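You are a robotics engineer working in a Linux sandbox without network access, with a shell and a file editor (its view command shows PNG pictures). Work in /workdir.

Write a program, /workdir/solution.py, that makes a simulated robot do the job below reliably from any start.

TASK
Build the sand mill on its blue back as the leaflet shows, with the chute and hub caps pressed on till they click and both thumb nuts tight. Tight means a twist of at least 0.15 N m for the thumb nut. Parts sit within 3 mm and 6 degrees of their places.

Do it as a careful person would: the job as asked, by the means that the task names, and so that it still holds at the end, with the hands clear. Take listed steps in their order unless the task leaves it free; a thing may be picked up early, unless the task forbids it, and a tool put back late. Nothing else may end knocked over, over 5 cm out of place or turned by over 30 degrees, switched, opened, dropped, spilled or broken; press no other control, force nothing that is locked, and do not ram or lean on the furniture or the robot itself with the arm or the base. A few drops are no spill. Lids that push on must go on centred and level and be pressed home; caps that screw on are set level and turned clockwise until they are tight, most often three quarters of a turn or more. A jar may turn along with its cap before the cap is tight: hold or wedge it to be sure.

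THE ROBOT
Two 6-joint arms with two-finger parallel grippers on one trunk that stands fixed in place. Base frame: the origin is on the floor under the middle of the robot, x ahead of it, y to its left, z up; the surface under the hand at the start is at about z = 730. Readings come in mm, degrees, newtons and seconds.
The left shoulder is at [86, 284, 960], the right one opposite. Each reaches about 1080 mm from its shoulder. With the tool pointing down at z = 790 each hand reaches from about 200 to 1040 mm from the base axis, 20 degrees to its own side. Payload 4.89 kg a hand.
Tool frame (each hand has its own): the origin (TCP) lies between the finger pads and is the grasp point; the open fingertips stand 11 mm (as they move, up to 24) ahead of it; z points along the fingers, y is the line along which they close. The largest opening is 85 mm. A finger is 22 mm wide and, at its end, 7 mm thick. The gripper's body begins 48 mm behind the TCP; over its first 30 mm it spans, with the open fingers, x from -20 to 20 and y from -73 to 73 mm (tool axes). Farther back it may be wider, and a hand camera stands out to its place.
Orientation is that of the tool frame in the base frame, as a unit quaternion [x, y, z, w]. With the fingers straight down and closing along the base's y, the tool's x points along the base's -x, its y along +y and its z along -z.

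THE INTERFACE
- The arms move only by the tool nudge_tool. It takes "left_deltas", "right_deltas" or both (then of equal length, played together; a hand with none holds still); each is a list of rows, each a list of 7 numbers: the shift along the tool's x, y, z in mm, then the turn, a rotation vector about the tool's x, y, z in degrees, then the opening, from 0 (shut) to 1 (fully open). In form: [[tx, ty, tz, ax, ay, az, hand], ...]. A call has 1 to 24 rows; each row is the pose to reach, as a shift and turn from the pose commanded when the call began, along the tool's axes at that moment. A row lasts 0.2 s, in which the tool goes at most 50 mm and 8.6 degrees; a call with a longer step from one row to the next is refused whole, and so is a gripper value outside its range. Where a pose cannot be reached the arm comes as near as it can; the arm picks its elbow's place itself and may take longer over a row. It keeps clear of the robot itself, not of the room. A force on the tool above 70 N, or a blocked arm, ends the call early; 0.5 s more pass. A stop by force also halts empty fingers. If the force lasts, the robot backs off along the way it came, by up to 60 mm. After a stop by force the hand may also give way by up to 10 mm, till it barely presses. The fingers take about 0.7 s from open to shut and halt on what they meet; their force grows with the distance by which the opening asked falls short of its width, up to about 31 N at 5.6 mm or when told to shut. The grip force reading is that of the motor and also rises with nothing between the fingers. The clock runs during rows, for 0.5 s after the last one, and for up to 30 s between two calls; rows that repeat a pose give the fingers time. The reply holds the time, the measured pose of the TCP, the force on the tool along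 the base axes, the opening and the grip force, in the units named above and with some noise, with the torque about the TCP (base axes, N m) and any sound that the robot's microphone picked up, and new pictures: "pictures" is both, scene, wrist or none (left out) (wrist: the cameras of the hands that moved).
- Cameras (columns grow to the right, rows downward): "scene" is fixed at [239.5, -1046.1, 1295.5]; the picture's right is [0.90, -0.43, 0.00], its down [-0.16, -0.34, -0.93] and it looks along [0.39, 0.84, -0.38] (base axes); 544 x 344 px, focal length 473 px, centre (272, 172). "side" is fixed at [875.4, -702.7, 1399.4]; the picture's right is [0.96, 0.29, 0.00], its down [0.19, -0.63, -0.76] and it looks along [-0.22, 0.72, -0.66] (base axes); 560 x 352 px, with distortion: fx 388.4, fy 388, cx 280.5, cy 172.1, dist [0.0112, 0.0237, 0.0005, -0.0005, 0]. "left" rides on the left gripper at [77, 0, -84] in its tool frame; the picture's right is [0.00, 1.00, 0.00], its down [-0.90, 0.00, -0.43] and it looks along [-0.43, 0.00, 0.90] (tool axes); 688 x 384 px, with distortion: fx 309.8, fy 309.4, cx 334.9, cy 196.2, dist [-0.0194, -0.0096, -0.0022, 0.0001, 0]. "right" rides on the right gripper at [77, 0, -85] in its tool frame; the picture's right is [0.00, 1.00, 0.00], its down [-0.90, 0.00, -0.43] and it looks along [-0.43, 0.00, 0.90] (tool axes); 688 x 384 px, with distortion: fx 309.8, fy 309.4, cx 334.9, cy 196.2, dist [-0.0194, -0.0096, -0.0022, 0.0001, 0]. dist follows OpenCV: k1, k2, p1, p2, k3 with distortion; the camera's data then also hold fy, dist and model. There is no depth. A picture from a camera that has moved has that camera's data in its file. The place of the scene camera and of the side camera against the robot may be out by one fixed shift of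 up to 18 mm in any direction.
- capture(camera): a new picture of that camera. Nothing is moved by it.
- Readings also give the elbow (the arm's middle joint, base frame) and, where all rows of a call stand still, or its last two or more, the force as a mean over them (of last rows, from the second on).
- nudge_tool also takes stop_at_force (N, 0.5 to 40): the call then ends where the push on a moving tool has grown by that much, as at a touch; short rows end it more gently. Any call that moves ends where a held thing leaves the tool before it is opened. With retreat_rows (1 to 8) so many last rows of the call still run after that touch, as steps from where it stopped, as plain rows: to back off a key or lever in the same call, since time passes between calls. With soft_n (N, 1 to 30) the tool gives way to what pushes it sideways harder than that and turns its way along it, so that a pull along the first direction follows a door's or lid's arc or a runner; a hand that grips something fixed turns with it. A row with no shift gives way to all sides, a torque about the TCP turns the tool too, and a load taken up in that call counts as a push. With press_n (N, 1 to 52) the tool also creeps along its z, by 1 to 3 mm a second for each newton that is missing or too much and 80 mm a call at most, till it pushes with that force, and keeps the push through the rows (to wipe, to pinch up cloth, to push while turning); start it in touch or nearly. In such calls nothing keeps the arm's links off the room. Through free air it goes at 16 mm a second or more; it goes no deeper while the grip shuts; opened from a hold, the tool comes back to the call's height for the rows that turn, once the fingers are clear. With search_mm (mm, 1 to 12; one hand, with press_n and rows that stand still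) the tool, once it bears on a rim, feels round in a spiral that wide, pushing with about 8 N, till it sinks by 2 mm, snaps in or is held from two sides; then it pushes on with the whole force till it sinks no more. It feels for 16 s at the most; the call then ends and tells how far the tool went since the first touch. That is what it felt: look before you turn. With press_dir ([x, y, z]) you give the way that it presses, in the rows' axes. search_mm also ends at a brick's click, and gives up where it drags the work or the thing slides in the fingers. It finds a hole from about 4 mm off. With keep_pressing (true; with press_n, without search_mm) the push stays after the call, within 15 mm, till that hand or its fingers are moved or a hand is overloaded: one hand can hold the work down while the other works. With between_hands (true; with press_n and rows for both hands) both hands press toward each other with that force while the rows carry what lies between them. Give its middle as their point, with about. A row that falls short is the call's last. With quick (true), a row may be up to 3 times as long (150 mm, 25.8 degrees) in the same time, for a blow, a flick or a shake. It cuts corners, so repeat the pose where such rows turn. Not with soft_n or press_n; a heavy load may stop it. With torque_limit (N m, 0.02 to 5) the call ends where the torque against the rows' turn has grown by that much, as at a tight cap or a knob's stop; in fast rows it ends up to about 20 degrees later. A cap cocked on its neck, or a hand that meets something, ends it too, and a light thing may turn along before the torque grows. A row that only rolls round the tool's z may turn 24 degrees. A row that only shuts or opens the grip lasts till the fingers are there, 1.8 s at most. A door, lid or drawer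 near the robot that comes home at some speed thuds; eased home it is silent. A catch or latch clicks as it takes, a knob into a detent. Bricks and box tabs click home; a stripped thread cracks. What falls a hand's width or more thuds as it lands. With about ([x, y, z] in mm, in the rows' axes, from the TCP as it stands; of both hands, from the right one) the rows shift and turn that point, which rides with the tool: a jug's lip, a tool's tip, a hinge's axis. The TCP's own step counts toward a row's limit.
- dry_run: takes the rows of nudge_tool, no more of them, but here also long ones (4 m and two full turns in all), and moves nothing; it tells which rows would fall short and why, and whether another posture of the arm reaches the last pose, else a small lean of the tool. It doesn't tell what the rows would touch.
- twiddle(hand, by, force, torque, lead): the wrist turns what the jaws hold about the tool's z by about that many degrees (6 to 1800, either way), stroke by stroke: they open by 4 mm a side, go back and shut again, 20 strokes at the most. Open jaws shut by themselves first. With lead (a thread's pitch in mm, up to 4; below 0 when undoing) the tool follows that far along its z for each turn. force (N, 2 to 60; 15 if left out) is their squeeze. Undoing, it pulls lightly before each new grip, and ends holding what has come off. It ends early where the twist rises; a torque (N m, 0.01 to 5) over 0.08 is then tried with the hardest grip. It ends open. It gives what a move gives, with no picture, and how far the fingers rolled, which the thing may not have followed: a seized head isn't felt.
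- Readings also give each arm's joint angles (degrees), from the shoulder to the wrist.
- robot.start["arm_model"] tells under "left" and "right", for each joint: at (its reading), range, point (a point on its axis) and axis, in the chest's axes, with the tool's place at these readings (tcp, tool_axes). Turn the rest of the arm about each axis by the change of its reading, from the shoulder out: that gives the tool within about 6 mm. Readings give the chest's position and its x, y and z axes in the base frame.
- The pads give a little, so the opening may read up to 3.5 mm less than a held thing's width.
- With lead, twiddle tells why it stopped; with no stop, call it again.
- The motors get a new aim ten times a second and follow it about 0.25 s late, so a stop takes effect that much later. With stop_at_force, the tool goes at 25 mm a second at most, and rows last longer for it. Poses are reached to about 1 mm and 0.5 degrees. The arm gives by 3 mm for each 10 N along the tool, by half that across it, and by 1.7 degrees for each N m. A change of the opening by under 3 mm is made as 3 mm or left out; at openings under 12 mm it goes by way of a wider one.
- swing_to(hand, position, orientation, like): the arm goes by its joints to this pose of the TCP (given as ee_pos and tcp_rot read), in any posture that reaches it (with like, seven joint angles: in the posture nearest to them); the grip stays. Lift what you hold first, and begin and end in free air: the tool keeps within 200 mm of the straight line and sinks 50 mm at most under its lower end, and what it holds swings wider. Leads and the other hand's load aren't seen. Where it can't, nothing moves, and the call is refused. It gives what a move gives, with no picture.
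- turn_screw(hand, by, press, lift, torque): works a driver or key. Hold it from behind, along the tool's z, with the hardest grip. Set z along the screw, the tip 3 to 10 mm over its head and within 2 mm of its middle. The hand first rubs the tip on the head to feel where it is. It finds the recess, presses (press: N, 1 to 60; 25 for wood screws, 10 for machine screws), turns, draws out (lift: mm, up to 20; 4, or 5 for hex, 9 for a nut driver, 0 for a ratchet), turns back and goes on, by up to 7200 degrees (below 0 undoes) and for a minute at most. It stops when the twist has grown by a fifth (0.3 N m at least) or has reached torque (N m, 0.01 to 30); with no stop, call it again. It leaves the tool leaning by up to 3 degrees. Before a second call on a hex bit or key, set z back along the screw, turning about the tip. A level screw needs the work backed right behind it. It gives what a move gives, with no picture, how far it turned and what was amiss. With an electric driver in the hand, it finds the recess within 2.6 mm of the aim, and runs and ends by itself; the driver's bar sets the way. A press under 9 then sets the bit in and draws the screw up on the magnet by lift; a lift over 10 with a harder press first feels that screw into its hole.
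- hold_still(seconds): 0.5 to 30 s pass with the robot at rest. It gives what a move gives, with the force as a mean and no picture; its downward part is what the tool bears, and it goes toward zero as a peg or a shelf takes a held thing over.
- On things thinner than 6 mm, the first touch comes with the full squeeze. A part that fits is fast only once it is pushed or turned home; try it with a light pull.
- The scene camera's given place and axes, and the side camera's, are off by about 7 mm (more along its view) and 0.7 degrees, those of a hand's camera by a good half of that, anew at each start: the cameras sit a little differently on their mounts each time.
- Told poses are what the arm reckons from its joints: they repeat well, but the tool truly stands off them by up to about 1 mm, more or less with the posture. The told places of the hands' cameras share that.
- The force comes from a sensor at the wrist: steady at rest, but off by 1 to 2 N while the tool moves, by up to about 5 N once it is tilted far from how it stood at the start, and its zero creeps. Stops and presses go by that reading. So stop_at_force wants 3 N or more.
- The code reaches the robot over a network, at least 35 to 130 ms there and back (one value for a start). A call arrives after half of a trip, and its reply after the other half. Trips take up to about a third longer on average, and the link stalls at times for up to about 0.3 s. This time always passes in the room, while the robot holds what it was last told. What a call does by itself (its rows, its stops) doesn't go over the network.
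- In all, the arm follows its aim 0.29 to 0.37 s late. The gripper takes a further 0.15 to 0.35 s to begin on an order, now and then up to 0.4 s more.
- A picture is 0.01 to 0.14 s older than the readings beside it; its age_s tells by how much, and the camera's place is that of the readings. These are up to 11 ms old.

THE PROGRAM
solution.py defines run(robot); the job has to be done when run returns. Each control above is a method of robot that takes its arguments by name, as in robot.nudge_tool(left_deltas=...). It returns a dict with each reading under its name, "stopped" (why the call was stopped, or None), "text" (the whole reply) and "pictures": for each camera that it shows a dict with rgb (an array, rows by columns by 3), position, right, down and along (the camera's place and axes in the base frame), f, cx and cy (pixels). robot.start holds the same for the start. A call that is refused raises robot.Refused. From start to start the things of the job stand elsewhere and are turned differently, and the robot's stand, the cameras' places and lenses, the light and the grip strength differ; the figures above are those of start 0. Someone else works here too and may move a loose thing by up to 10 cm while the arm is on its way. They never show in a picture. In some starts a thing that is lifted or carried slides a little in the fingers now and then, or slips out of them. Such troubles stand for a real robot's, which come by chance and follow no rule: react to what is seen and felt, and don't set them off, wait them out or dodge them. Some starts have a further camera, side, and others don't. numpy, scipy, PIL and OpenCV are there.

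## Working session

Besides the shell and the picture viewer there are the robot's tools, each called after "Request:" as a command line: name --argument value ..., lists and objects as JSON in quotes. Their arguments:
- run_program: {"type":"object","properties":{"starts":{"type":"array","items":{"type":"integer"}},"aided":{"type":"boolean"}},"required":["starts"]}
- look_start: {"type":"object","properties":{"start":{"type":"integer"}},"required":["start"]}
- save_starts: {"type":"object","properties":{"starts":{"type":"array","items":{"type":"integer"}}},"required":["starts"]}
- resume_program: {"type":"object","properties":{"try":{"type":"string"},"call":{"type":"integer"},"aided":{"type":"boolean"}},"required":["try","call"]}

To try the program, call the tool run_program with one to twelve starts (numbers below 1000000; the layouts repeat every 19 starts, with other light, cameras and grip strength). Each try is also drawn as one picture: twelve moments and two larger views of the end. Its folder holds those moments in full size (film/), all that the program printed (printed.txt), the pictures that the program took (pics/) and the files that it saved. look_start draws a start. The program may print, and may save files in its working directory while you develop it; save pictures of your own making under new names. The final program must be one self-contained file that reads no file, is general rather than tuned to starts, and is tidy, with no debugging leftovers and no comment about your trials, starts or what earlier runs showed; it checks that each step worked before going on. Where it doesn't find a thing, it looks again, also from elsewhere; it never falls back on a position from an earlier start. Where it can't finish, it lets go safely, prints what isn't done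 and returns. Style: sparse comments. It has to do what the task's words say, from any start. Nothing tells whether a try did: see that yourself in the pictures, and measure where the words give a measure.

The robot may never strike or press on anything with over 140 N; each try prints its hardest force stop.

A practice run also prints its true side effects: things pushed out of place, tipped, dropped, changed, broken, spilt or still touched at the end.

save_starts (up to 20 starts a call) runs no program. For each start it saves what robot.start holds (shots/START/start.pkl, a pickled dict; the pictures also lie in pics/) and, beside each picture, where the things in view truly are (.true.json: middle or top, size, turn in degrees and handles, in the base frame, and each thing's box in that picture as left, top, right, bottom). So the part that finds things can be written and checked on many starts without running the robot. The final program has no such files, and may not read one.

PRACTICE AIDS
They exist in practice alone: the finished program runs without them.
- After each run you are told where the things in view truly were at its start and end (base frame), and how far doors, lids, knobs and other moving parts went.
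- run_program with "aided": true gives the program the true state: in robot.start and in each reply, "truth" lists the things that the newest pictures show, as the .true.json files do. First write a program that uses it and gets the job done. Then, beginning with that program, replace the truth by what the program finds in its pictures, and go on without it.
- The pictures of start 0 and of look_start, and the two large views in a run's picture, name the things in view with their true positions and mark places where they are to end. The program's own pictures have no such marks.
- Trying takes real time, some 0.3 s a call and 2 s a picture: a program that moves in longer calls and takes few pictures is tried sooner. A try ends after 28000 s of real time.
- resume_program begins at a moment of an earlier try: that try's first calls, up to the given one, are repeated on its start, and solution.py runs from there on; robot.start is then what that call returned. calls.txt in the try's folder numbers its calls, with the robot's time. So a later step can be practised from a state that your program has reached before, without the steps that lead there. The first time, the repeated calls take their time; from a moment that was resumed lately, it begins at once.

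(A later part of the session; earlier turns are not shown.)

```bash
cd /workdir && cat src/30_fit.py src/35_find.py
```

```text
# Seeing: shapes are fitted to the edges in the hands' pictures.

class Picture:
    def __init__(self, shot, hand=None, tool=None, opening=None):
        self.rgb, self.hand, self.tool, self.opening = shot['rgb'], hand, tool, opening
        axes = Rotation.from_matrix(np.array([shot['right'], shot['down'], shot['along']]).T)
        self.told = frame(shot['position'], axes.as_matrix())
        self.f = np.array([shot['f'], shot.get('fy', shot['f'])])
        self.middle = np.array([shot['cx'], shot['cy']])
        self.dist = np.array(shot.get('dist', np.zeros(5)), float)
        self.size = np.array(self.rgb.shape[1::-1])
        self.mount = np.eye(4)
        self.own, self.masks = [], None
        smooth = cv2.GaussianBlur(self.rgb.astype(np.float32), (0, 0), .6)
        self.slopes = [cv2.Scharr(smooth, -1, *d, scale=1 / 32) for d in ((1, 0), (0, 1))]
        self.burnt = cv2.erode(smooth.min(2), np.ones((5, 5))) > 247
        self.grain = max(.7, float(np.median(norm(self.slopes[0][::3, ::3]))))

    @property
    def camera(self):
        return self.tool @ self.mount if self.hand else self.told

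    def sees(self, body):
        """The body's pose in the camera's frame."""
        return inv(self.mount if body.hand else self.camera) @ body.pose

    def project(self, points):
        x, y = (points[..., i] / np.maximum(points[..., 2], 1) for i in (0, 1))
        k1, k2, p1, p2, k3 = self.dist
        r2 = np.minimum(x * x + y * y, 2.5)
        k = 1 + r2 * (k1 + r2 * (k2 + r2 * k3))
        bent = [x * k + 2 * p1 * x * y + p2 * (r2 + 2 * x * x), y * k + p1 * (r2 + 2 * y * y) + 2 * p2 * x * y]
        return np.stack(bent, -1) * self.f + self.middle

    def pixels(self, points):
        return self.project(carry(inv(self.camera), points))

    def inside(self, uv, border=4):
        return ((uv > border) & (uv < self.size - 1 - border)).all(-1)

    def on_level(self, uv, z):
        K = np.array([[self.f[0], 0, self.middle[0]], [0, self.f[1], self.middle[1]], [0, 0, 1]])
        xy = cv2.undistortPoints(np.array(uv, float).reshape(-1, 1, 2), K, self.dist).reshape(-1, 2)
        rays, eye = at_height(xy, 1) @ self.camera[:3, :3].T, self.camera[:3, 3]
        return eye + rays * ((z - eye[2]) / np.minimum(rays[:, 2], -1e-3))[:, None]

    def sample(self, image, uv):
        grid = uv.reshape(-1, uv.shape[-2], 2).astype(np.float32)
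        out = cv2.remap(image, grid, None, cv2.INTER_LINEAR, borderMode=cv2.BORDER_REPLICATE)
        return out.reshape(uv.shape[:-1] + image.shape[2:])


class Trace:
    """The visible edge points of one body in one picture, and the picture's edges near them."""

    def __init__(self, picture, body, others, reach):
        self.picture, self.body = picture, body
        T = picture.sees(body)
        eye = inv(T)[:3, 3]
        points, tangents = body.shape.edges(eye)
        seen = carry(T, points)
        keep = body.shape.bare & (seen[:, 2] > 20) & picture.inside(picture.project(seen))
        keep[keep] = ~body.shape.hides(points[keep], eye, -.12)
        for other in others:
            if other is not body and other.hand in (None, picture.hand) and keep.any():
                back = inv(picture.sees(other))
                margin = (.5 if body.hand else 1.) if other.hand else -.12
                keep[keep] = ~other.shape.hides(carry(back, seen[keep]), back[:3, 3], margin)
        uv = picture.project(seen)
        along = picture.project(carry(T, points + tangents)) - uv
        keep &= norm(along) > .15 * picture.f[0] / np.maximum(seen[:, 2], 1)
        self.fewest = .6 * keep.sum()
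        keep[keep] = ~picture.burnt[tuple(uv[keep].astype(int).T[::-1])]
        self.points, self.uv, along = points[keep], uv[keep], along[keep]
        self.weight = np.minimum(norm(along) / 2, 1)
        along = unit(along)
        self.normal = np.c_[-along[:, 1], along[:, 0]]
        self.found, self.strength = np.zeros((0, 3)), np.zeros((0, 3))
        if len(self.uv):
            self.mark_crowded()
            self.search(along, reach)

    def mark_crowded(self):
        """Edges that run close beside another are found less exactly."""
        i, j = cKDTree(self.uv).query_pairs(3.2, output_type='ndarray').T
        apart = abs(((self.uv[i] - self.uv[j]) * self.normal[i]).sum(1))
        close = (apart > .7) & (abs((self.normal[i] * self.normal[j]).sum(1)) > .9)
        self.weight[np.r_[i[close], j[close]]] *= .25

    def search(self, along, reach):
        steps = np.arange(-reach - 1, reach + 1.1, .5)
        grid = (self.uv[:, None, None] + steps[:, None] * self.normal[:, None, None]
                + np.array([-1.2, 0, 1.2])[:, None, None] * along[:, None, None])
        grid = grid.reshape(len(self.uv), -1, 2)
        slope = sum(self.picture.sample(image, grid) * n[:, None, None]
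                    for image, n in zip(self.picture.slopes, self.normal.T))
        g = norm(slope.reshape(len(self.uv), 3, len(steps), 3).mean(1)) / self.picture.grain
        before, here, after = g[:, :-4], g[:, 2:-2], g[:, 4:]
        peaks = np.where((here >= g[:, 1:-3]) & (here > g[:, 3:-1]) & (here > 2), here, 0)
        curve = np.minimum(before - 2 * here + after, -1e-6)
        place = steps[2:-2] + np.clip((before - after) / (2 * curve), -.5, .5)
        best = np.argsort(-peaks, 1)[:, :3]
        self.found = np.take_along_axis(place, best, 1)
        self.strength = np.take_along_axis(peaks, best, 1)

    def misses(self, scale):
        """For each point: pixels from the likeliest edge, that edge's strength, and the point."""
        seen = carry(self.picture.sees(self.body), self.points)
        moved = ((self.picture.project(seen) - self.uv) * self.normal).sum(1)
        off = moved[:, None] - self.found
        best = np.argmax(self.strength ** .7 / (1 + (off / scale) ** 2), 1)[:, None]
        return np.take_along_axis(off, best, 1)[:, 0], np.take_along_axis(self.strength, best, 1)[:, 0], seen

    def equations(self, scale):
        """Misses, weights, and how the misses change as the body or the camera moves."""
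        miss, strength, seen = self.misses(2 * scale)
        weight = self.weight * strength ** 2 / (strength ** 2 + 36) / (1 + (miss / scale) ** 2) ** 2
        n = self.normal * self.picture.f / seen[:, 2:]
        pull = np.c_[n, -(n * seen[:, :2]).sum(1) / seen[:, 2]]
        own = pull @ self.picture.sees(self.body)[:3, :3]
        by_body = np.c_[own, np.radians(np.cross(self.points, own))]
        return miss, weight, by_body, -np.c_[pull, np.radians(np.cross(seen, pull))]

    def hits(self):
        miss, strength, _ = self.misses(1.)
        return (abs(miss) < 1) & (strength > 2.5)


def freedom(spread, about=np.eye(4)):
    """A body's likely errors (3 shifts, 3 turns), given along the axes of a frame within the body."""
    R, p = about[:3, :3], about[:3, 3]
    lever = np.radians(np.cross(p, R.T).T)
    return np.block([[R, lever], [np.zeros((3, 3)), R]]) * np.array(spread, float)


WIDE = ((9, 4), (7, 3), (4, 1.5), (3, 1), (2, .7))
NEAR = ((5, 2), (3, 1), (2, .7))


def refine(pictures, free, scenery=(), steps=NEAR, mount=None):
    """Moves the bodies in `free` (body: its freedom) onto the pictures' edges; returns their traces.

    With `mount`, a freedom too, the camera's place on the hand is fitted as well."""
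    bodies = list(free)
    blocks = [free[b] for b in bodies]
    if mount is not None:
        blocks += [mount] + [freedom([.2] * 3 + [.05] * 3)] * len(pictures)
    x = np.zeros(6 * len(blocks))
    everything = bodies + [b for b in scenery if b not in free]
    for reach, scale in steps:
        traces = [(i, j, Trace(p, b, everything + p.own, reach))
                  for i, b in enumerate(bodies) for j, p in enumerate(pictures)]
        traces = [(i, j, t) for i, j, t in traces if len(t.uv)]
        for _ in range(3):
            H, g = np.eye(len(x)), x.copy()
            for i, j, trace in traces:
                miss, weight, by_body, by_camera = trace.equations(scale)
                used = {i: by_body}
                if bodies[i].base in free:
                    used[bodies.index(bodies[i].base)] = by_body @ freedom([1] * 6, inv(bodies[i].local))
                if mount is not None:
                    used.update({len(bodies): by_camera, len(bodies) + 1 + j: by_camera})
                J = np.hstack([used[k] @ blocks[k] for k in used])
                columns = np.concatenate([np.arange(6 * k, 6 * k + 6) for k in used])
                H[np.ix_(columns, columns)] += J.T @ (J * weight[:, None])
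                g[columns] += J.T @ (weight * miss)
            step = -np.linalg.solve(H, g)
            x += step
            moves = [twist(block @ s) for block, s in zip(blocks, step.reshape(-1, 6))]
            for body, move in zip(bodies, moves):
                body.pose = body.pose @ move
            for picture, move in zip(pictures, moves[len(bodies) + 1:]):
                picture.mount = picture.mount @ moves[len(bodies)]
                picture.tool = picture.tool @ picture.mount @ move @ inv(picture.mount)
    return {b: [t for i, _, t in traces if bodies[i] is b] for b in bodies}


def support(traces, least=12):
    """The share of a body's visible edge points that lie on edges of the pictures."""
    hits = np.concatenate([t.hits() for t in traces] + [np.zeros(0)])
    return hits.sum() / max(len(hits), least, sum(t.fewest for t in traces))



# Finding: a shape's outline is matched with the patches of its colour.

SURE = .97
HUES = {'blue': (208, 240, .28), 'orange': (12, 33, .64), 'yellow': (38, 68, .58), 'red': (-8, 10, .6),
        'green': (112, 155, .4), 'teal': (158, 197, .36), 'pink': (-44, -8, .26), 'purple': (250, 308, .26)}


def colour_masks(picture):
    hsv = cv2.cvtColor(cv2.GaussianBlur(picture.rgb, (0, 0), .8).astype(np.float32) / 255, cv2.COLOR_RGB2HSV)
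    hue, saturation, value = hsv.transpose(2, 0, 1)
    hand = np.zeros(hue.shape, np.uint8)
    for body in picture.own:
        for solid in body.shape.solids[:6]:
            seen = carry(picture.sees(body), solid.skin(6))
            cv2.fillConvexPoly(hand, cv2.convexHull(picture.project(seen[seen[:, 2] > 15]).astype(np.int32)), 1)
    black = cv2.morphologyEx(((value < .22) & (saturation < .45)).astype(np.uint8), cv2.MORPH_OPEN, np.ones((7, 7)))
    hand = cv2.dilate(hand | black & cv2.dilate(hand, np.ones((81, 301))), np.ones((5, 5))) > 0
    masks = {name: ((hue - low) % 360 < high - low) & (saturation > least) & (value > .07)
             for name, (low, high, least) in HUES.items()}
    woody, glare = (hue > 26) & (hue < 64) & (saturation < .58) & ~hand, value > .98
    sure = woody & (saturation > .23) & (hue < 46) & ~glare
    pale = .66 * np.median(np.r_[saturation[sure], .38])
    masks['wood'] = woody & (saturation > np.where(glare, pale / 3, pale))
    masks['wood'] &= value > .55 * np.percentile(np.r_[value[sure], .4], 80)
    masks['grey'] = (saturation < np.where((hue > 90) & (hue < 250), .28, pale)) & (value > .1) & ~hand & ~masks['wood']
    whiteness, ground = value * (1 - saturation), (masks['wood'] | masks['grey']).astype(np.float32)
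    around = cv2.blur(whiteness * ground, (121, 121)) / (cv2.blur(ground, (121, 121)) + 1e-3)
    masks['white'] = masks['grey'] & (whiteness > np.minimum(1.2 * around, .87))
    masks['hand'], masks['glare'] = hand, whiteness > .95
    masks['grey'] &= ~masks['glare']
    return masks


def colours(picture, colour):
    """Where the picture shows the colour, and where it would unless something is in front."""
    if not picture.masks:
        picture.masks = colour_masks(picture)
    masks = picture.masks
    if (colour,) not in masks:
        front = [masks[c] for c in HUES if c != colour and (c != 'blue' or colour in ('grey', 'wood'))]
        front += [masks['white' if colour in HUES else 'glare'], masks['hand']]
        masks[colour,] = masks[colour] | ~np.any(front, 0)
    return masks[colour], masks[colour,]


def overlap(picture, thing):
    """Pixel counts within the thing's outline (its colour, in view, all) and round it (its colour, in view)."""
    seen = carry(picture.sees(thing), thing.shape.corners)
    if seen[:, 2].min() < 15:
        return np.zeros(5)
    uv = picture.project(seen)
    halo = int(min(2 + thing.shape.size / 6, 14) * picture.f[0] / seen[:, 2].mean()) + 1
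    low = np.clip(uv.min(0) - halo, 0, picture.size).astype(int)
    high = np.clip(uv.max(0) + halo + 1, 0, picture.size).astype(int)
    if (high - low).min() < 2:
        return np.zeros(5)
    outline = np.zeros((high - low)[::-1], np.uint8)
    for corners in np.split(np.round(4 * (uv - low)).astype(np.int32), thing.shape.splits):
        cv2.fillConvexPoly(outline, cv2.convexHull(corners), 1, shift=2)
    shown, open_view, glare = (mask[low[1]:high[1], low[0]:high[0]]
                               for mask in (*colours(picture, thing.colour), picture.masks['glare']))
    near = (cv2.dilate(outline, np.ones((2 * halo + 1,) * 2, np.uint8)) > outline) & ~glare
    outline = outline > 0
    return np.array([np.count_nonzero(m) for m in (outline & shown, outline & open_view, outline,
                                                   near & shown, near & open_view)])


def likeness(pictures, thing, strict=False):
    counts = np.array([overlap(p, thing) for p in pictures])
    hit, inside, _, spill, around = counts.sum(0)
    return hit / (inside + spill + .1 * counts[:, 2].max() + 10) * (1 - strict * spill / (around + 10))


def climb(pictures, thing, ways, rounds=3):
    """Moves the thing along the ways (pose -> pose, by an amount) for as long as its likeness grows."""
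    best, pose = likeness(pictures, thing), thing.pose
    for size in .5 ** np.arange(rounds):
        for _ in range(8):
            before = best
            for way, amount in itertools.product(ways, (size, -size)):
                thing.pose = way(pose, amount)
                score = likeness(pictures, thing)
                if score > best:
                    best, pose = score, thing.pose
            if best < before + 1e-3:
                break
    thing.pose = pose
    return best


def slides(thing):
    step = 2 + thing.shape.size / 12

    def spin(pose, amount):
        centre = carry(pose, thing.shape.centre)
        return shift(*centre) @ turn(z=amount * np.degrees(step / thing.shape.size)) @ shift(*-centre) @ pose
    return [lambda pose, a: shift(x=a * step) @ pose, lambda pose, a: shift(y=a * step) @ pose, spin]


def level(thing, spread=3., rise=0., tilt=0.):
    """The freedom of a thing that lies on something level."""
    spin = min(np.degrees(spread / thing.shape.size) * 2, 6)
    return freedom([spread, spread, rise, tilt, tilt, spin], inv(thing.pose) @ shift(*thing.centre))


def patches(picture, colour):
    """The middle and the area of each patch of a colour."""
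    mask = cv2.morphologyEx(colours(picture, colour)[0].astype(np.uint8), cv2.MORPH_CLOSE, np.ones((3, 3)))
    _, _, stats, middles = cv2.connectedComponentsWithStats(mask)
    return [(middle, area) for middle, area in zip(middles[1:], stats[1:, cv2.CC_STAT_AREA]) if area > 40]


def resting(shape, rest, spot, yaw):
    """The pose of a shape that rests that way up, with its middle over the spot."""
    lowest = carry(rest, shape.corners)[:, 2].min(initial=0)
    return flat(*spot, yaw) @ shift(*-carry(rest, shape.centre)[:2], -lowest) @ rest


def merit(thing, colour, edges):
    """A score from likeness and support; about 1 and more is a find. Pale things go more by their edges."""
    return colour / 2 + edges + .2 if thing.colour == 'white' else colour + edges / 2


def best_pose(pictures, thing, poses, scenery, keep=3):
    """Sets the thing where it best matches the pictures, setting out from the poses; returns how well."""
    def score(pose):
        thing.pose = pose
        return likeness(pictures, thing)
    starts, results = [], [(0, 0, poses[0])]
    for value, i in sorted(((score(pose), i) for i, pose in enumerate(poses)), reverse=True):
        if value > .15 and len(starts) < keep and all(
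                norm(untwist(inv(pose) @ poses[i])) > 14 + thing.shape.size / 10 or pose[2, 3] != poses[i][2, 3]
                for pose in starts):
            starts.append(poses[i])
    for thing.pose in starts:
        if thing.colour != 'white' and climb(pictures, thing, slides(thing)) < max(.4, results[0][1] - .15):
            continue
        clearest = sorted(pictures, key=lambda p: -overlap(p, thing)[0])[:2]
        edges = support(refine(clearest, {thing: level(thing)}, scenery, WIDE[1:] if thing.colour == 'white' else NEAR)[thing])
        value = likeness(pictures, thing, strict=True)
        results = sorted(results + [(merit(thing, value, edges), value, thing.pose)], key=lambda r: -r[0])
    thing.pose = results[0][2]
    return results[0][0]


def distinct(found):
    found = sorted(found, key=lambda f: -f[0])
    return [(score, thing) for i, (score, thing) in enumerate(found)
            if all(norm(thing.centre - other.centre) > thing.shape.size for _, other in found[:i])]


def in_the_open(spot, picture, scenery):
    """Whether a spot is within reach and not just something drawn on the leaflet."""
    return norm(spot[:2]) < 1300 and not any(b.shape.hides(carry(inv(b.pose), [spot]), inv(picture.sees(b))[:3, 3], 0)[0]
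                                             for b in scenery if b.kind == 'leaflet')


def seek(pictures, kind, colour, floors, scenery, rests=(np.eye(4),)):
    """Things of that kind in the pictures, the likeliest first, each with its score."""
    shape, found, tried = SHAPES[kind], [], []
    blobs = [(area, i, middle) for i, p in enumerate(pictures) for middle, area in patches(p, colour)]
    for area, i, middle in sorted(blobs, key=lambda blob: -blob[0]):
        picture, thing = pictures[i], Thing(kind, colour)
        spot = picture.on_level(middle, TABLE + min(shape.centre[2], 20))[0]
        if not in_the_open(spot, picture, scenery) or any(norm(spot[:2] - other[:2]) < 5 + shape.size / 3 for other in tried):
            continue
        thing.pose = resting(shape, rests[0], [*spot[:2], floors(spot)[0]], 0)
        if not .25 < area / (overlap(picture, thing)[2] + 1) < 4:
            continue
        poses = [resting(shape, rest, [*spot[:2], z], yaw) for rest in rests for z in floors(spot)
                 for yaw in range(0, PERIOD.get(kind, 360) if rest is rests[0] else 360, 15)]
        score = best_pose(pictures, thing, poses, scenery)
        tried.append(spot)
        if score > .5 and in_the_open(thing.centre, picture, scenery) and picture.inside(picture.pixels(thing.centre)):
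            tried.append(thing.centre)
            found.append((score, thing))
    return distinct(found)


def edge_field(picture, xy, z):
    """The picture's edges laid out on a level grid, as complex numbers with twice the angle of their direction."""
    seen = carry(inv(picture.camera), at_height(xy.reshape(-1, 2), z)).reshape(*xy.shape[:2], 3)
    uv = picture.project(seen)
    slope = np.stack([picture.sample(image, uv) for image in picture.slopes], -1)
    gx, gy = ((slope * np.gradient(uv, axis=axis)[:, :, None]).sum(-1) for axis in (1, 0))
    field, strength = -((gx + 1j * gy) ** 2).sum(-1), (slope ** 2).sum((2, 3)) / picture.grain ** 2
    return field / (abs(field) + 1e-6) * strength / (strength + 36) * (picture.inside(uv) & (seen[..., 2] > 50))


def outlined(picture, shape, height, floor, middle, cell=2., size=512):
    """Spots and yaws round the middle at which the shape's edges at that height match those of the picture."""
    xy = middle[:2] + cell * np.stack(np.meshgrid(*[np.arange(size) - size // 2] * 2), -1)
    spectrum = fft.fft2(ndimage.gaussian_filter(edge_field(picture, xy, floor + height), 1).astype(np.complex64))
    chosen = shape.bare[:len(shape.points)] & (abs(shape.points[:, 2] - height) < 1)
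    peaks, best = [], []
    for yaw in range(0, 360, 2):
        x, y, _ = np.round(carry(turn(z=yaw), shape.points[chosen] - shape.centre) / cell).astype(int).T
        template = np.zeros((size, size), np.complex64)
        np.add.at(template, (y, x), (carry(turn(z=yaw), shape.tangents[chosen]) @ [1, 1j, 0]) ** 2)
        votes = fft.ifft2(spectrum * np.conj(fft.fft2(template))).real
        peaks.append((votes.max(), xy.reshape(-1, 2)[votes.argmax()], yaw))
    for _, spot, yaw in sorted(peaks, key=lambda peak: -peak[0]):
        if all(norm(spot - place) > 20 for place, _ in best):
            best.append((spot, yaw))
    return best[:3]


def seek_pale(pictures, kind, colour, floors, scenery, middle):
    """Like seek, for the trays and the white bar, which colour does not set off well enough."""
    shape, found = SHAPES[kind], []
    height, floor = (BAR_THICK, TABLE + RAILS) if kind == 'bar' else (shape.high[2], TABLE)
    for picture in pictures:
        for spot, yaw in outlined(picture, shape, height, floor, middle):
            thing = Thing(kind, colour)
            poses = [resting(shape, np.eye(4), [*spot, z], yaw) for z in floors(np.r_[spot, TABLE])]
            score = best_pose(pictures, thing, poses, scenery)
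            if in_the_open(thing.centre, picture, scenery):
                found.append((score, thing))
    return distinct(found)


def seek_stands(pictures, tray, scenery):
    """The row of the axles' sockets has the colour of its tray and is found by their round edges."""
    xy = np.stack(np.meshgrid(np.arange(-115., 116), np.arange(-125., 126)), -1)
    points = carry(tray.pose, at_height(xy.reshape(-1, 2), TRAY_FLOOR + SOCKET_TOP))
    votes, views = np.zeros(xy.shape[:2]), np.zeros(xy.shape[:2])
    for picture in pictures:
        uv = picture.pixels(points).reshape(xy.shape)
        plain = colours(picture, 'grey')[0] & ~picture.masks['white']
        plain = picture.sample(plain.astype(np.float32), uv) * picture.inside(uv) > .5
        plain = cv2.erode(plain.astype(np.uint8), cv2.getStructuringElement(cv2.MORPH_ELLIPSE, (21, 21)))
        grey = cv2.GaussianBlur(np.log(picture.sample(picture.rgb.astype(np.float32), uv).mean(2) + 5), (0, 0), .7)
        slope = np.stack(np.gradient(grey - cv2.GaussianBlur(grey, (0, 0), 2.5))[::-1], -1)
        slope /= norm(slope)[..., None] + .015
        rounds = [np.roll(abs(slope @ out) - abs(slope @ [-out[1], out[0]]),
                          tuple(-np.round(8.8 * out[::-1]).astype(int)), (0, 1)) for out in ring(24)]
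        weight = plain * (300 / norm(picture.camera[:3, 3] - points).reshape(plain.shape)) ** 4
        votes += weight * np.mean(rounds, 0)
        views += weight
    votes = cv2.GaussianBlur(votes / (views + .2), (0, 0), .8)
    rows = []
    for angle in np.radians([-2, -1, 0, 1, 2, 88, 89, 90, 91, 92]):
        pitch = np.round(SOCKET_PITCH * np.array([np.cos(angle), np.sin(angle)])).astype(int)
        three = [cv2.warpAffine(votes, np.c_[np.eye(2), k * pitch], votes.shape[::-1]) for k in (-1, 0, 1)]
        scores = (np.mean(three, 0) + np.min(three, 0)) / 2
        rows.append((scores.max(), xy.reshape(-1, 2)[scores.argmax()], pitch))
    score, middle, pitch = max(rows, key=lambda row: row[0])
    return [(score, Thing('stand', None, tray.pose @ shift(*middle + k * pitch, TRAY_FLOOR))) for k in (-1, 0, 1)]


def best_fit(pictures, thing, poses, free, scenery, steps=NEAR):
    """Fits the thing's edges, setting out from each of the poses; keeps the best fit and returns its support."""
    results = []
    for thing.pose in poses:
        results.append((support(refine(pictures, {thing: free}, scenery, steps)[thing]), thing.pose))
    edges, thing.pose = max(results, key=lambda r: r[0])
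    return edges
```

```bash
cd /workdir && cat src/50_arm.py src/60_bench.py
```

```text
# Moving.

OVERHEAD = TABLE + 85
GIVE = .52  # mm that the arm yields for each newton


class Chain:
    """An arm's kinematics, from the model that the robot gives."""

    def __init__(self, model, chest):
        self.real = [i for i, axis in enumerate(model['axis']) if any(axis)]
        self.zero = np.array(model['at'])[self.real]
        self.range = np.array(model['range'])[self.real]
        self.points = carry(chest, np.array(model['point'])[self.real])
        self.axes = unit(np.array(model['axis'])[self.real] @ chest[:3, :3].T)
        self.tool = chest @ frame(model['tcp'], Rotation.from_matrix(np.array(model['tool_axes']).T).as_matrix())
        self.base = self.points[0]

    def forward(self, q):
        """The tool's pose, and each joint's place and axis."""
        turns = Rotation.from_rotvec(self.axes * (q - self.zero)[:, None], degrees=True).as_matrix()
        T, points, axes = np.eye(4), [], []
        for R, point, axis in zip(turns, self.points, self.axes):
            points.append(T[:3, :3] @ point + T[:3, 3])
            axes.append(T[:3, :3] @ axis)
            T = T @ frame(point - R @ point, R)
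        return T @ self.tool, np.array(points), np.array(axes)

    def solve(self, goal, seed=None):
        """Joint angles for a pose in the arm's usual posture, or None."""
        q = (self.zero if seed is None else seed).copy()
        for _ in range(40):
            T, points, axes = self.forward(q)
            sense = np.sign(axes[-1] @ T[:3, 2])
            E = T[:3, :3].T @ goal[:3, :3]
            roll = np.degrees(np.arctan2(E[1, 0] - E[0, 1], E[0, 0] + E[1, 1]))
            if abs(roll) > 20:
                q[-1] += sense * roll
                continue
            error = np.r_[goal[:3, 3] - T[:3, 3], 300 * T[:3, :3] @ Rotation.from_matrix(E).as_rotvec()]
            if norm(error) < .5:
                q[-1] = wrap(q[-1])
                return q if ((q > self.range[:, 0] + 3) & (q < self.range[:, 1] - 3)).all() else None
            J = np.r_[np.cross(axes, T[:3, 3] - points).T, 300 * axes.T]
            step = np.degrees(np.linalg.solve(J.T @ J + 30 * np.eye(len(q)), J.T @ error))
            if abs(step).max() < .02:
                break
            q += step / max(1, abs(step).max() / 25)
            q[2] = max(q[2], 3)
        return None


class Arm:
    def __init__(self, link, hand):
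        self.link, self.hand = link, hand
        start = link.reply
        chest = frame(start['chest position'], np.array(start['chest axes']).T)
        self.chain = Chain(start['arm_model'][hand], chest)
        self.order = 1.
        self.mount = inv(self.pose) @ Picture(start['pictures'][hand]).told
        self.sense = np.sign(self.chain.axes[-1] @ self.chain.tool[:3, 2])
        self.aim, self.evidence, self.sunk = self.pose, 1, 0.
        self.held, self.calibrated, self.station = None, False, self.pose

    def reading(self, name):
        return self.link.reply[f'{self.hand}_{name}']

    @property
    def pose(self):
        return frame(self.reading('ee_pos'), Rotation.from_quat(self.reading('tcp_rot')).as_matrix())

    @property
    def opening(self):
        return self.reading('gripper_width')

    @property
    def joints(self):
        return np.array(self.reading('joint angles'))[self.chain.real]

    @property
    def wrist(self):
        """The last joint's angle, counted round the tool's z."""
        return self.sense * self.joints[-1]

    @property
    def force(self):
        return np.array(self.link.reply.get(f'{self.hand}_mean force', self.reading('contact_force')))

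    @property
    def twist(self):
        return self.reading('torque')[2]

    @property
    def load(self):
        """Corners of the hand and of what it holds, in the tool frame."""
        held = [carry(self.held.pose, self.held.shape.corners)] if self.held else []
        return np.vstack([whole_hand(30).corners, *held])

    def holds(self, kind):
        return -3.5 < self.opening - HOLDS[kind].width < 2

    def play(self, poses, **options):
        steps = [inv(self.aim) @ pose for pose in poses]
        rows = [[*map(float, untwist(step)), float(self.order)] for step in steps]
        reply = self.link.call('nudge_tool', **{f'{self.hand}_deltas': rows}, **options)
        self.track(poses[-1], reply['stopped'])
        return reply['stopped']

    def track(self, goal, lost):
        """Keeps an estimate of the commanded pose, round which the measured one scatters."""
        way, error = norm(untwist(inv(self.aim) @ goal)), untwist(inv(goal) @ self.pose)
        if lost or norm(error[:3]) > 1.6 or norm(error[3:]) > .9:
            self.aim, self.evidence = self.pose, 1
        elif way > .5:
            self.evidence = 1 + 1 / (1 / self.evidence + (way / 150) ** 2)
            self.aim = goal @ twist(error / self.evidence)
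        else:
            self.aim = goal

    def line(self, start, goal, stride=35.):
        """Poses along a straight way, with the wrist rolling in the sense that its joint allows."""
        q = self.chain.solve(goal, self.joints)
        roll = 0. if q is None else self.sense * (q[-1] - self.joints[-1])
        rest = untwist(inv(start) @ goal @ turn(z=-roll))
        n = int(max(norm(rest[:3]) / stride, (norm(rest[3:]) + abs(roll)) / 8)) + 1
        return [start @ twist(rest * i / n) @ turn(z=roll * i / n) for i in range(1, n + 1)]

    def follow(self, poses, rest=1, **options):
        """Goes through the poses; returns why it was stopped, or None."""
        while len(poses) + rest > 24:
            batch, poses = poses[:18], poses[18:]
            stopped = self.play(batch, **options)
            if stopped:
                return stopped
        return self.play(poses + poses[-1:] * rest, **options)

    def move(self, goal, stride=35., **options):
        return self.follow(self.line(self.aim, goal, stride), **options)

    def rise(self, height, stride=10.):
        return self.move(shift(z=height) @ self.aim, stride)

    def roll(self, angle, step=23.5, **options):
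        n = int(abs(angle) / step) + 1
        return self.follow([self.aim @ turn(z=angle * i / n) for i in range(1, n + 1)], **options)

    def press(self, force, angle=0., step=23.5, rest=4, **options):
        """Pushes straight down; the commanded pose then lies deeper than the tool, by the arm's give."""
        before, wrist = self.aim, self.wrist
        stopped = self.roll(angle, step, rest=rest, press_n=force, press_dir=list(-before[2, :3]), **options)
        self.sunk = GIVE * max(self.force[2], 0)
        rolled = self.wrist - wrist if stopped else angle
        self.aim = shift(z=self.pose[2, 3] - self.sunk - before[2, 3]) @ before @ turn(z=rolled)
        return stopped

    def ease(self):
        if self.sunk:
            self.rise(self.sunk, 4)
        self.sunk = 0.

    def preset(self, opening):
        """Sets the opening that the fingers take on during the next move."""
        self.order = float(np.clip(opening / 85, 0, 1))

    def grip(self, opening):
        self.preset(opening)
        self.play([self.aim] * 3)

    def look(self):
        picture = Picture(self.link.capture(self.hand), self.hand, self.pose, self.opening)
        picture.mount = self.mount
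        picture.own = [Body(fingers(self.opening), np.eye(4), self.hand)]
        return picture

    def distance(self, point):
        return norm(point[..., :2] - self.chain.base[:2])

    def facing(self, point):
        return bearing(point[:2] - self.chain.base[:2])

    def reaches(self, pose, bend=16):
        """Whether the arm gets there with its elbow still bent that far."""
        q = self.chain.solve(pose) if self.distance(pose[:3, 3]) < 1100 else None
        return q is not None and q[2] > bend

    def bulk(self, tool):
        """Balls (x, y, z, radius) that fill the arm and its hand at that pose."""
        _, joints, _ = self.chain.forward(self.chain.solve(tool))
        line = np.vstack([joints[2:5], carry(tool, [(0, 0, -242), (0, 0, -140)])])
        links = np.vstack([np.linspace(a, b, int(norm(b - a) / 30) + 2) for a, b in zip(line, line[1:])])
        hand = carry(tool, whole_hand(30).skin[::2])
        return np.r_[np.c_[links, np.full(len(links), 60)], np.c_[hand, np.zeros(len(hand))]]

    def is_free(self, poses):
        """Whether the robot would go through the poses without falling short."""
        rows = [[*map(float, untwist(inv(self.aim) @ pose)), self.order] for pose in poses]
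        return 'fall short' not in self.link.robot.dry_run(**{f'{self.hand}_deltas': rows})['text']

    def viewpoint(self, target, distance, heading=0, lean=0):
        """A pose with the target on the camera's axis; the hand leans out as far as it has to."""
        for more in range(0, 41, 8):
            T = turn(z=self.facing(target)) @ turn(y=-lean - more) @ turn(z=heading) @ DOWN
            camera = T @ self.mount
            far = max(distance, (OVERHEAD + 30 - target[2] + camera[2, 3]) / -camera[2, 2])
            T[:3, 3] = target - carry(camera, [0, 0, far])
            if self.reaches(T, 25):
                return T
        return None


class Link:
    """The robot, its newest readings and the sounds that it has heard."""

    def __init__(self, robot):
        self.robot, self.reply, self.heard = robot, robot.start, ''

    def call(self, name, **arguments):
        self.reply = getattr(self.robot, name)(**arguments)
        self.heard += str(self.reply.get('heard') or '')
        return self.reply

    def capture(self, camera):
        self.reply = {**self.reply, **self.robot.capture(camera=camera)}
        return self.reply['pictures'][camera]


# What is known of the table and the things on it.

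class Bench:
    def __init__(self, back):
        self.back, self.middle, self.things, self.views = back, back.centre, [back], []

    def loose(self, kind, colour=None):
        return [t for t in self.things
                if t.kind == kind and colour in (None, t.colour) and not t.base and not t.hand]

    def supply(self, kind, colour):
        return self.loose(kind, colour) + self.loose('stand') * (kind == 'axle')

    def built(self, kind):
        return [t for t in self.things if t.kind == kind and t.base]

    @property
    def movable(self):
        return [t for t in self.things if t.kind in HOLDS and t is not self.back and not t.base and not t.hand]

    @property
    def scenery(self):
        return [t for t in self.things if t.kind != 'tray']

    def floor(self, point):
        for thing in [self.back] + self.loose('tray'):
            if thing.shape.solids[0].gap(at_height(carry(inv(thing.pose), [point])[:, :2], 2))[0] < 0:
                return TABLE + (PLATE if thing is self.back else TRAY_FLOOR)
        return TABLE

    def floors(self, kind, point):
        """The heights at which a part may lie there; the cross bar has rails on its tray."""
        floor = self.floor(point)
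        return [floor + RAILS] * (kind == 'bar' and floor == TABLE + TRAY_FLOOR) + [floor]

    def seat(self, part, seat):
        part.base, part.local, part.seat = self.back, seat, seat

    def fit_mill(self, pictures, free, steps=NEAR):
        """Fits the back together with the parts on it; returns the traces."""
        for part in self.things:
            if part.base:
                part.local = part.seat
                if part.kind in PLAY and part not in free:
                    free = {**free, part: freedom(PLAY[part.kind], shift(POSTS[0][0] * (part.kind == 'bar')))}
        traces = refine(pictures, free, self.scenery, steps)
        traces['mill'] = [t for body in free for t in traces[body] if not body.hand]
        return traces

    def skins(self, skip=None):
        return np.vstack([carry(t.pose, t.shape.skin) for t in self.things if t is not skip and not t.hand])

    def room(self, tool, opening, skins):
        """How far the hand at that pose stays from the things and, counted threefold, from the floor."""
        hand = whole_hand(opening)
        points = carry(inv(tool), skins)
        points = points[((points > hand.low - 10) & (points < hand.high + 10)).all(1)]
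        corners = carry(tool, hand.corners)
        lowest = corners[corners[:, 2].argmin()]
        return min(hand.gap(points).min(initial=10), 3 * (lowest[2] - self.floor(lowest)))

    def missing(self):
        """The kinds and colours of parts that are neither built in nor known to lie somewhere."""
        known = [('axle' if t.kind == 'stand' else t.kind, t.colour) for t in self.things]
        wanted = [step[:2] for step in STEPS]
        return [part for part in dict.fromkeys(wanted) if known.count(part) < wanted.count(part)]

    def forget(self, thing):
        self.things = [t for t in self.things if t is not thing]

    def add(self, found, least, most):
        for score, thing in found:
            same = [t for t in self.things if (t.kind, t.colour) == (thing.kind, thing.colour)]
            taken = any(norm(t.centre - thing.centre) < .75 * max(t.shape.size, thing.shape.size)
                        for t in self.things if t.colour == thing.colour and not t.hand)
            if score > least and len(same) < most and not taken:
                self.things.append(thing)

    def in_view(self, picture, thing):
        eye, points = picture.camera[:3, 3], carry(thing.pose, thing.shape.skin[::5])
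        clear = picture.inside(picture.pixels(points))
        if clear.mean() < .7 or norm(thing.centre - eye) > 400 + thing.shape.size:
            return False
        for other in self.scenery:
            if other is not thing and not other.hand and thing.kind != 'tray':
                clear &= ~other.shape.hides(carry(inv(other.pose), points), carry(inv(other.pose), eye), 0)
        _, shown, whole, _, _ = overlap(picture, thing)
        return clear.mean() > .7 and shown > .5 * whole > 60

    def check(self, pictures):
        """Follows loose things that have shifted a little, and forgets those that are gone."""
        for thing in list(self.things):
            if not thing.colour or thing.base or thing.hand or thing.kind in ('back', 'leaflet'):
                continue
            showing, before = [p for p in pictures if self.in_view(p, thing)], thing.pose
            if not showing or likeness(showing, thing) > (.8 if thing.kind == 'tray' else .55):
                continue
            if best_pose(showing, thing, [before], self.scenery) < SURE:
                edges = best_fit(showing, thing, [before], level(thing), self.scenery)
                thing.pose = before
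                if likeness(showing, thing) < (.6 if thing.kind == 'tray' else .2) and edges < .65:
                    self.forget(thing)
            if thing.kind == 'tray' and (thing not in self.things or norm(before - thing.pose)[:2].max() > 6):
                for stand in self.loose('stand') + self.loose('socket'):
                    if norm(stand.pose[:2, 3] - before[:2, 3]) < thing.shape.size:
                        self.forget(stand)

    def shows(self, picture, part):
        """Fits a loose part to a close picture; returns whether it is there."""
        if part.kind == 'stand':
            poses = [shift(x, y) @ part.pose for x, y in itertools.product((0, -3, 3), repeat=2)]
            best_fit([picture], part, poses, level(part, 1.5), self.scenery)
            trace = Trace(picture, part, self.scenery + picture.own, 2)
            upper = trace.points[:, 2] > SOCKET_TOP + 1
            socket, axle = (trace.hits()[among].sum() / max(among.sum(), 12) for among in (~upper, upper))
            if socket > .6 and axle < .3:
                self.things.append(Thing('socket', None, part.pose))
            return socket + axle > 1.1 and axle >= .3
        free = level(part, 3, *((1, 2) if part.kind == 'bar' else (0, 0)))
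        edges = best_fit([picture], part, [part.pose], free, self.scenery, WIDE[1:])
        return edges > .75 or edges > .45 and merit(part, likeness([picture], part), edges) > SURE - .1

    def take_stock(self, pictures):
        if not pictures:
            return
        self.check(pictures)
        if not self.loose('leaflet') and pictures[0] in self.views:
            leaflet, behind = Thing('leaflet', 'grey'), flat(*self.middle[:2], TABLE, bearing(self.middle))
            poses = [behind @ flat(far, aside, 0, yaw) @ turn(y=27) for far in range(90, 300, 18)
                     for aside in range(-150, 151, 50) for yaw in range(-32, 33, 8)]
            self.add([(best_pose(self.views, leaflet, poses, [self.back]), leaflet)], .9, 1)
        if len(self.loose('tray')) < 2:
            self.add(seek_pale(pictures, 'tray', 'grey', lambda point: [TABLE], self.scenery, self.middle), 1, 2)
        for kind, colour in self.missing():
            count = [step[:2] for step in STEPS].count((kind, colour))
            known = pictures, kind, colour, functools.partial(self.floors, kind), self.scenery
            if colour:
                self.add(seek_pale(*known, self.middle) if kind == 'bar' else seek(*known), SURE, count)
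            for tray in self.loose('tray') * (kind == 'axle'):
                stands = count - sum(t.kind == kind for t in self.things)
                self.add(seek_stands(pictures, tray, self.scenery), .125, stands)

    def open_ground(self, cell=5):
        """A function that tells how far points on the table are from its edge, and from the nearest tray."""
        corner = self.back.pose[:2, 3] - 450
        xy = corner + cell * np.stack(np.meshgrid(*[np.arange(900 // cell)] * 2, indexing='ij'), -1)
        points = at_height(xy.reshape(-1, 2), TABLE)
        wood, other = np.zeros((2, *xy.shape[:2]))
        for picture in self.views:
            seen = carry(inv(picture.camera), points).reshape(*xy.shape[:2], 3)
            uv = picture.project(seen)
            valid = picture.inside(uv) & (seen[..., 2] > 50)
            shown, open_view = (picture.sample(m.astype(np.float32), uv) * valid for m in colours(picture, 'wood'))
            wood, other = wood + shown, other + open_view - shown
        table, taken = (wood > .5) & (wood > 2 * other), np.zeros(wood.shape, bool)
        for thing in self.things:
            if not thing.hand and not thing.base and thing.kind != 'leaflet':
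                low, high = thing.shape.low, thing.shape.high
                local = carry(inv(thing.pose), at_height(points[:, :2], thing.centre[2]))
                gap = (abs(local - (low + high) / 2) - (high - low) / 2).max(1).reshape(wood.shape)
                table |= gap < 12
                taken |= (gap < cell / 2) & (thing.kind == 'tray')
        table = cv2.morphologyEx(table.astype(np.uint8), cv2.MORPH_CLOSE, np.ones((5, 5)))
        fields = np.stack([cell * cv2.distanceTransform(m.astype(np.uint8), cv2.DIST_L2, 5) for m in (table, ~taken)])

        def gaps(points):
            index = np.clip(np.round((points[..., :2] - corner) / cell).astype(int), 0, len(table) - 1)
            return fields[:, index[..., 0], index[..., 1]]
        return gaps
```

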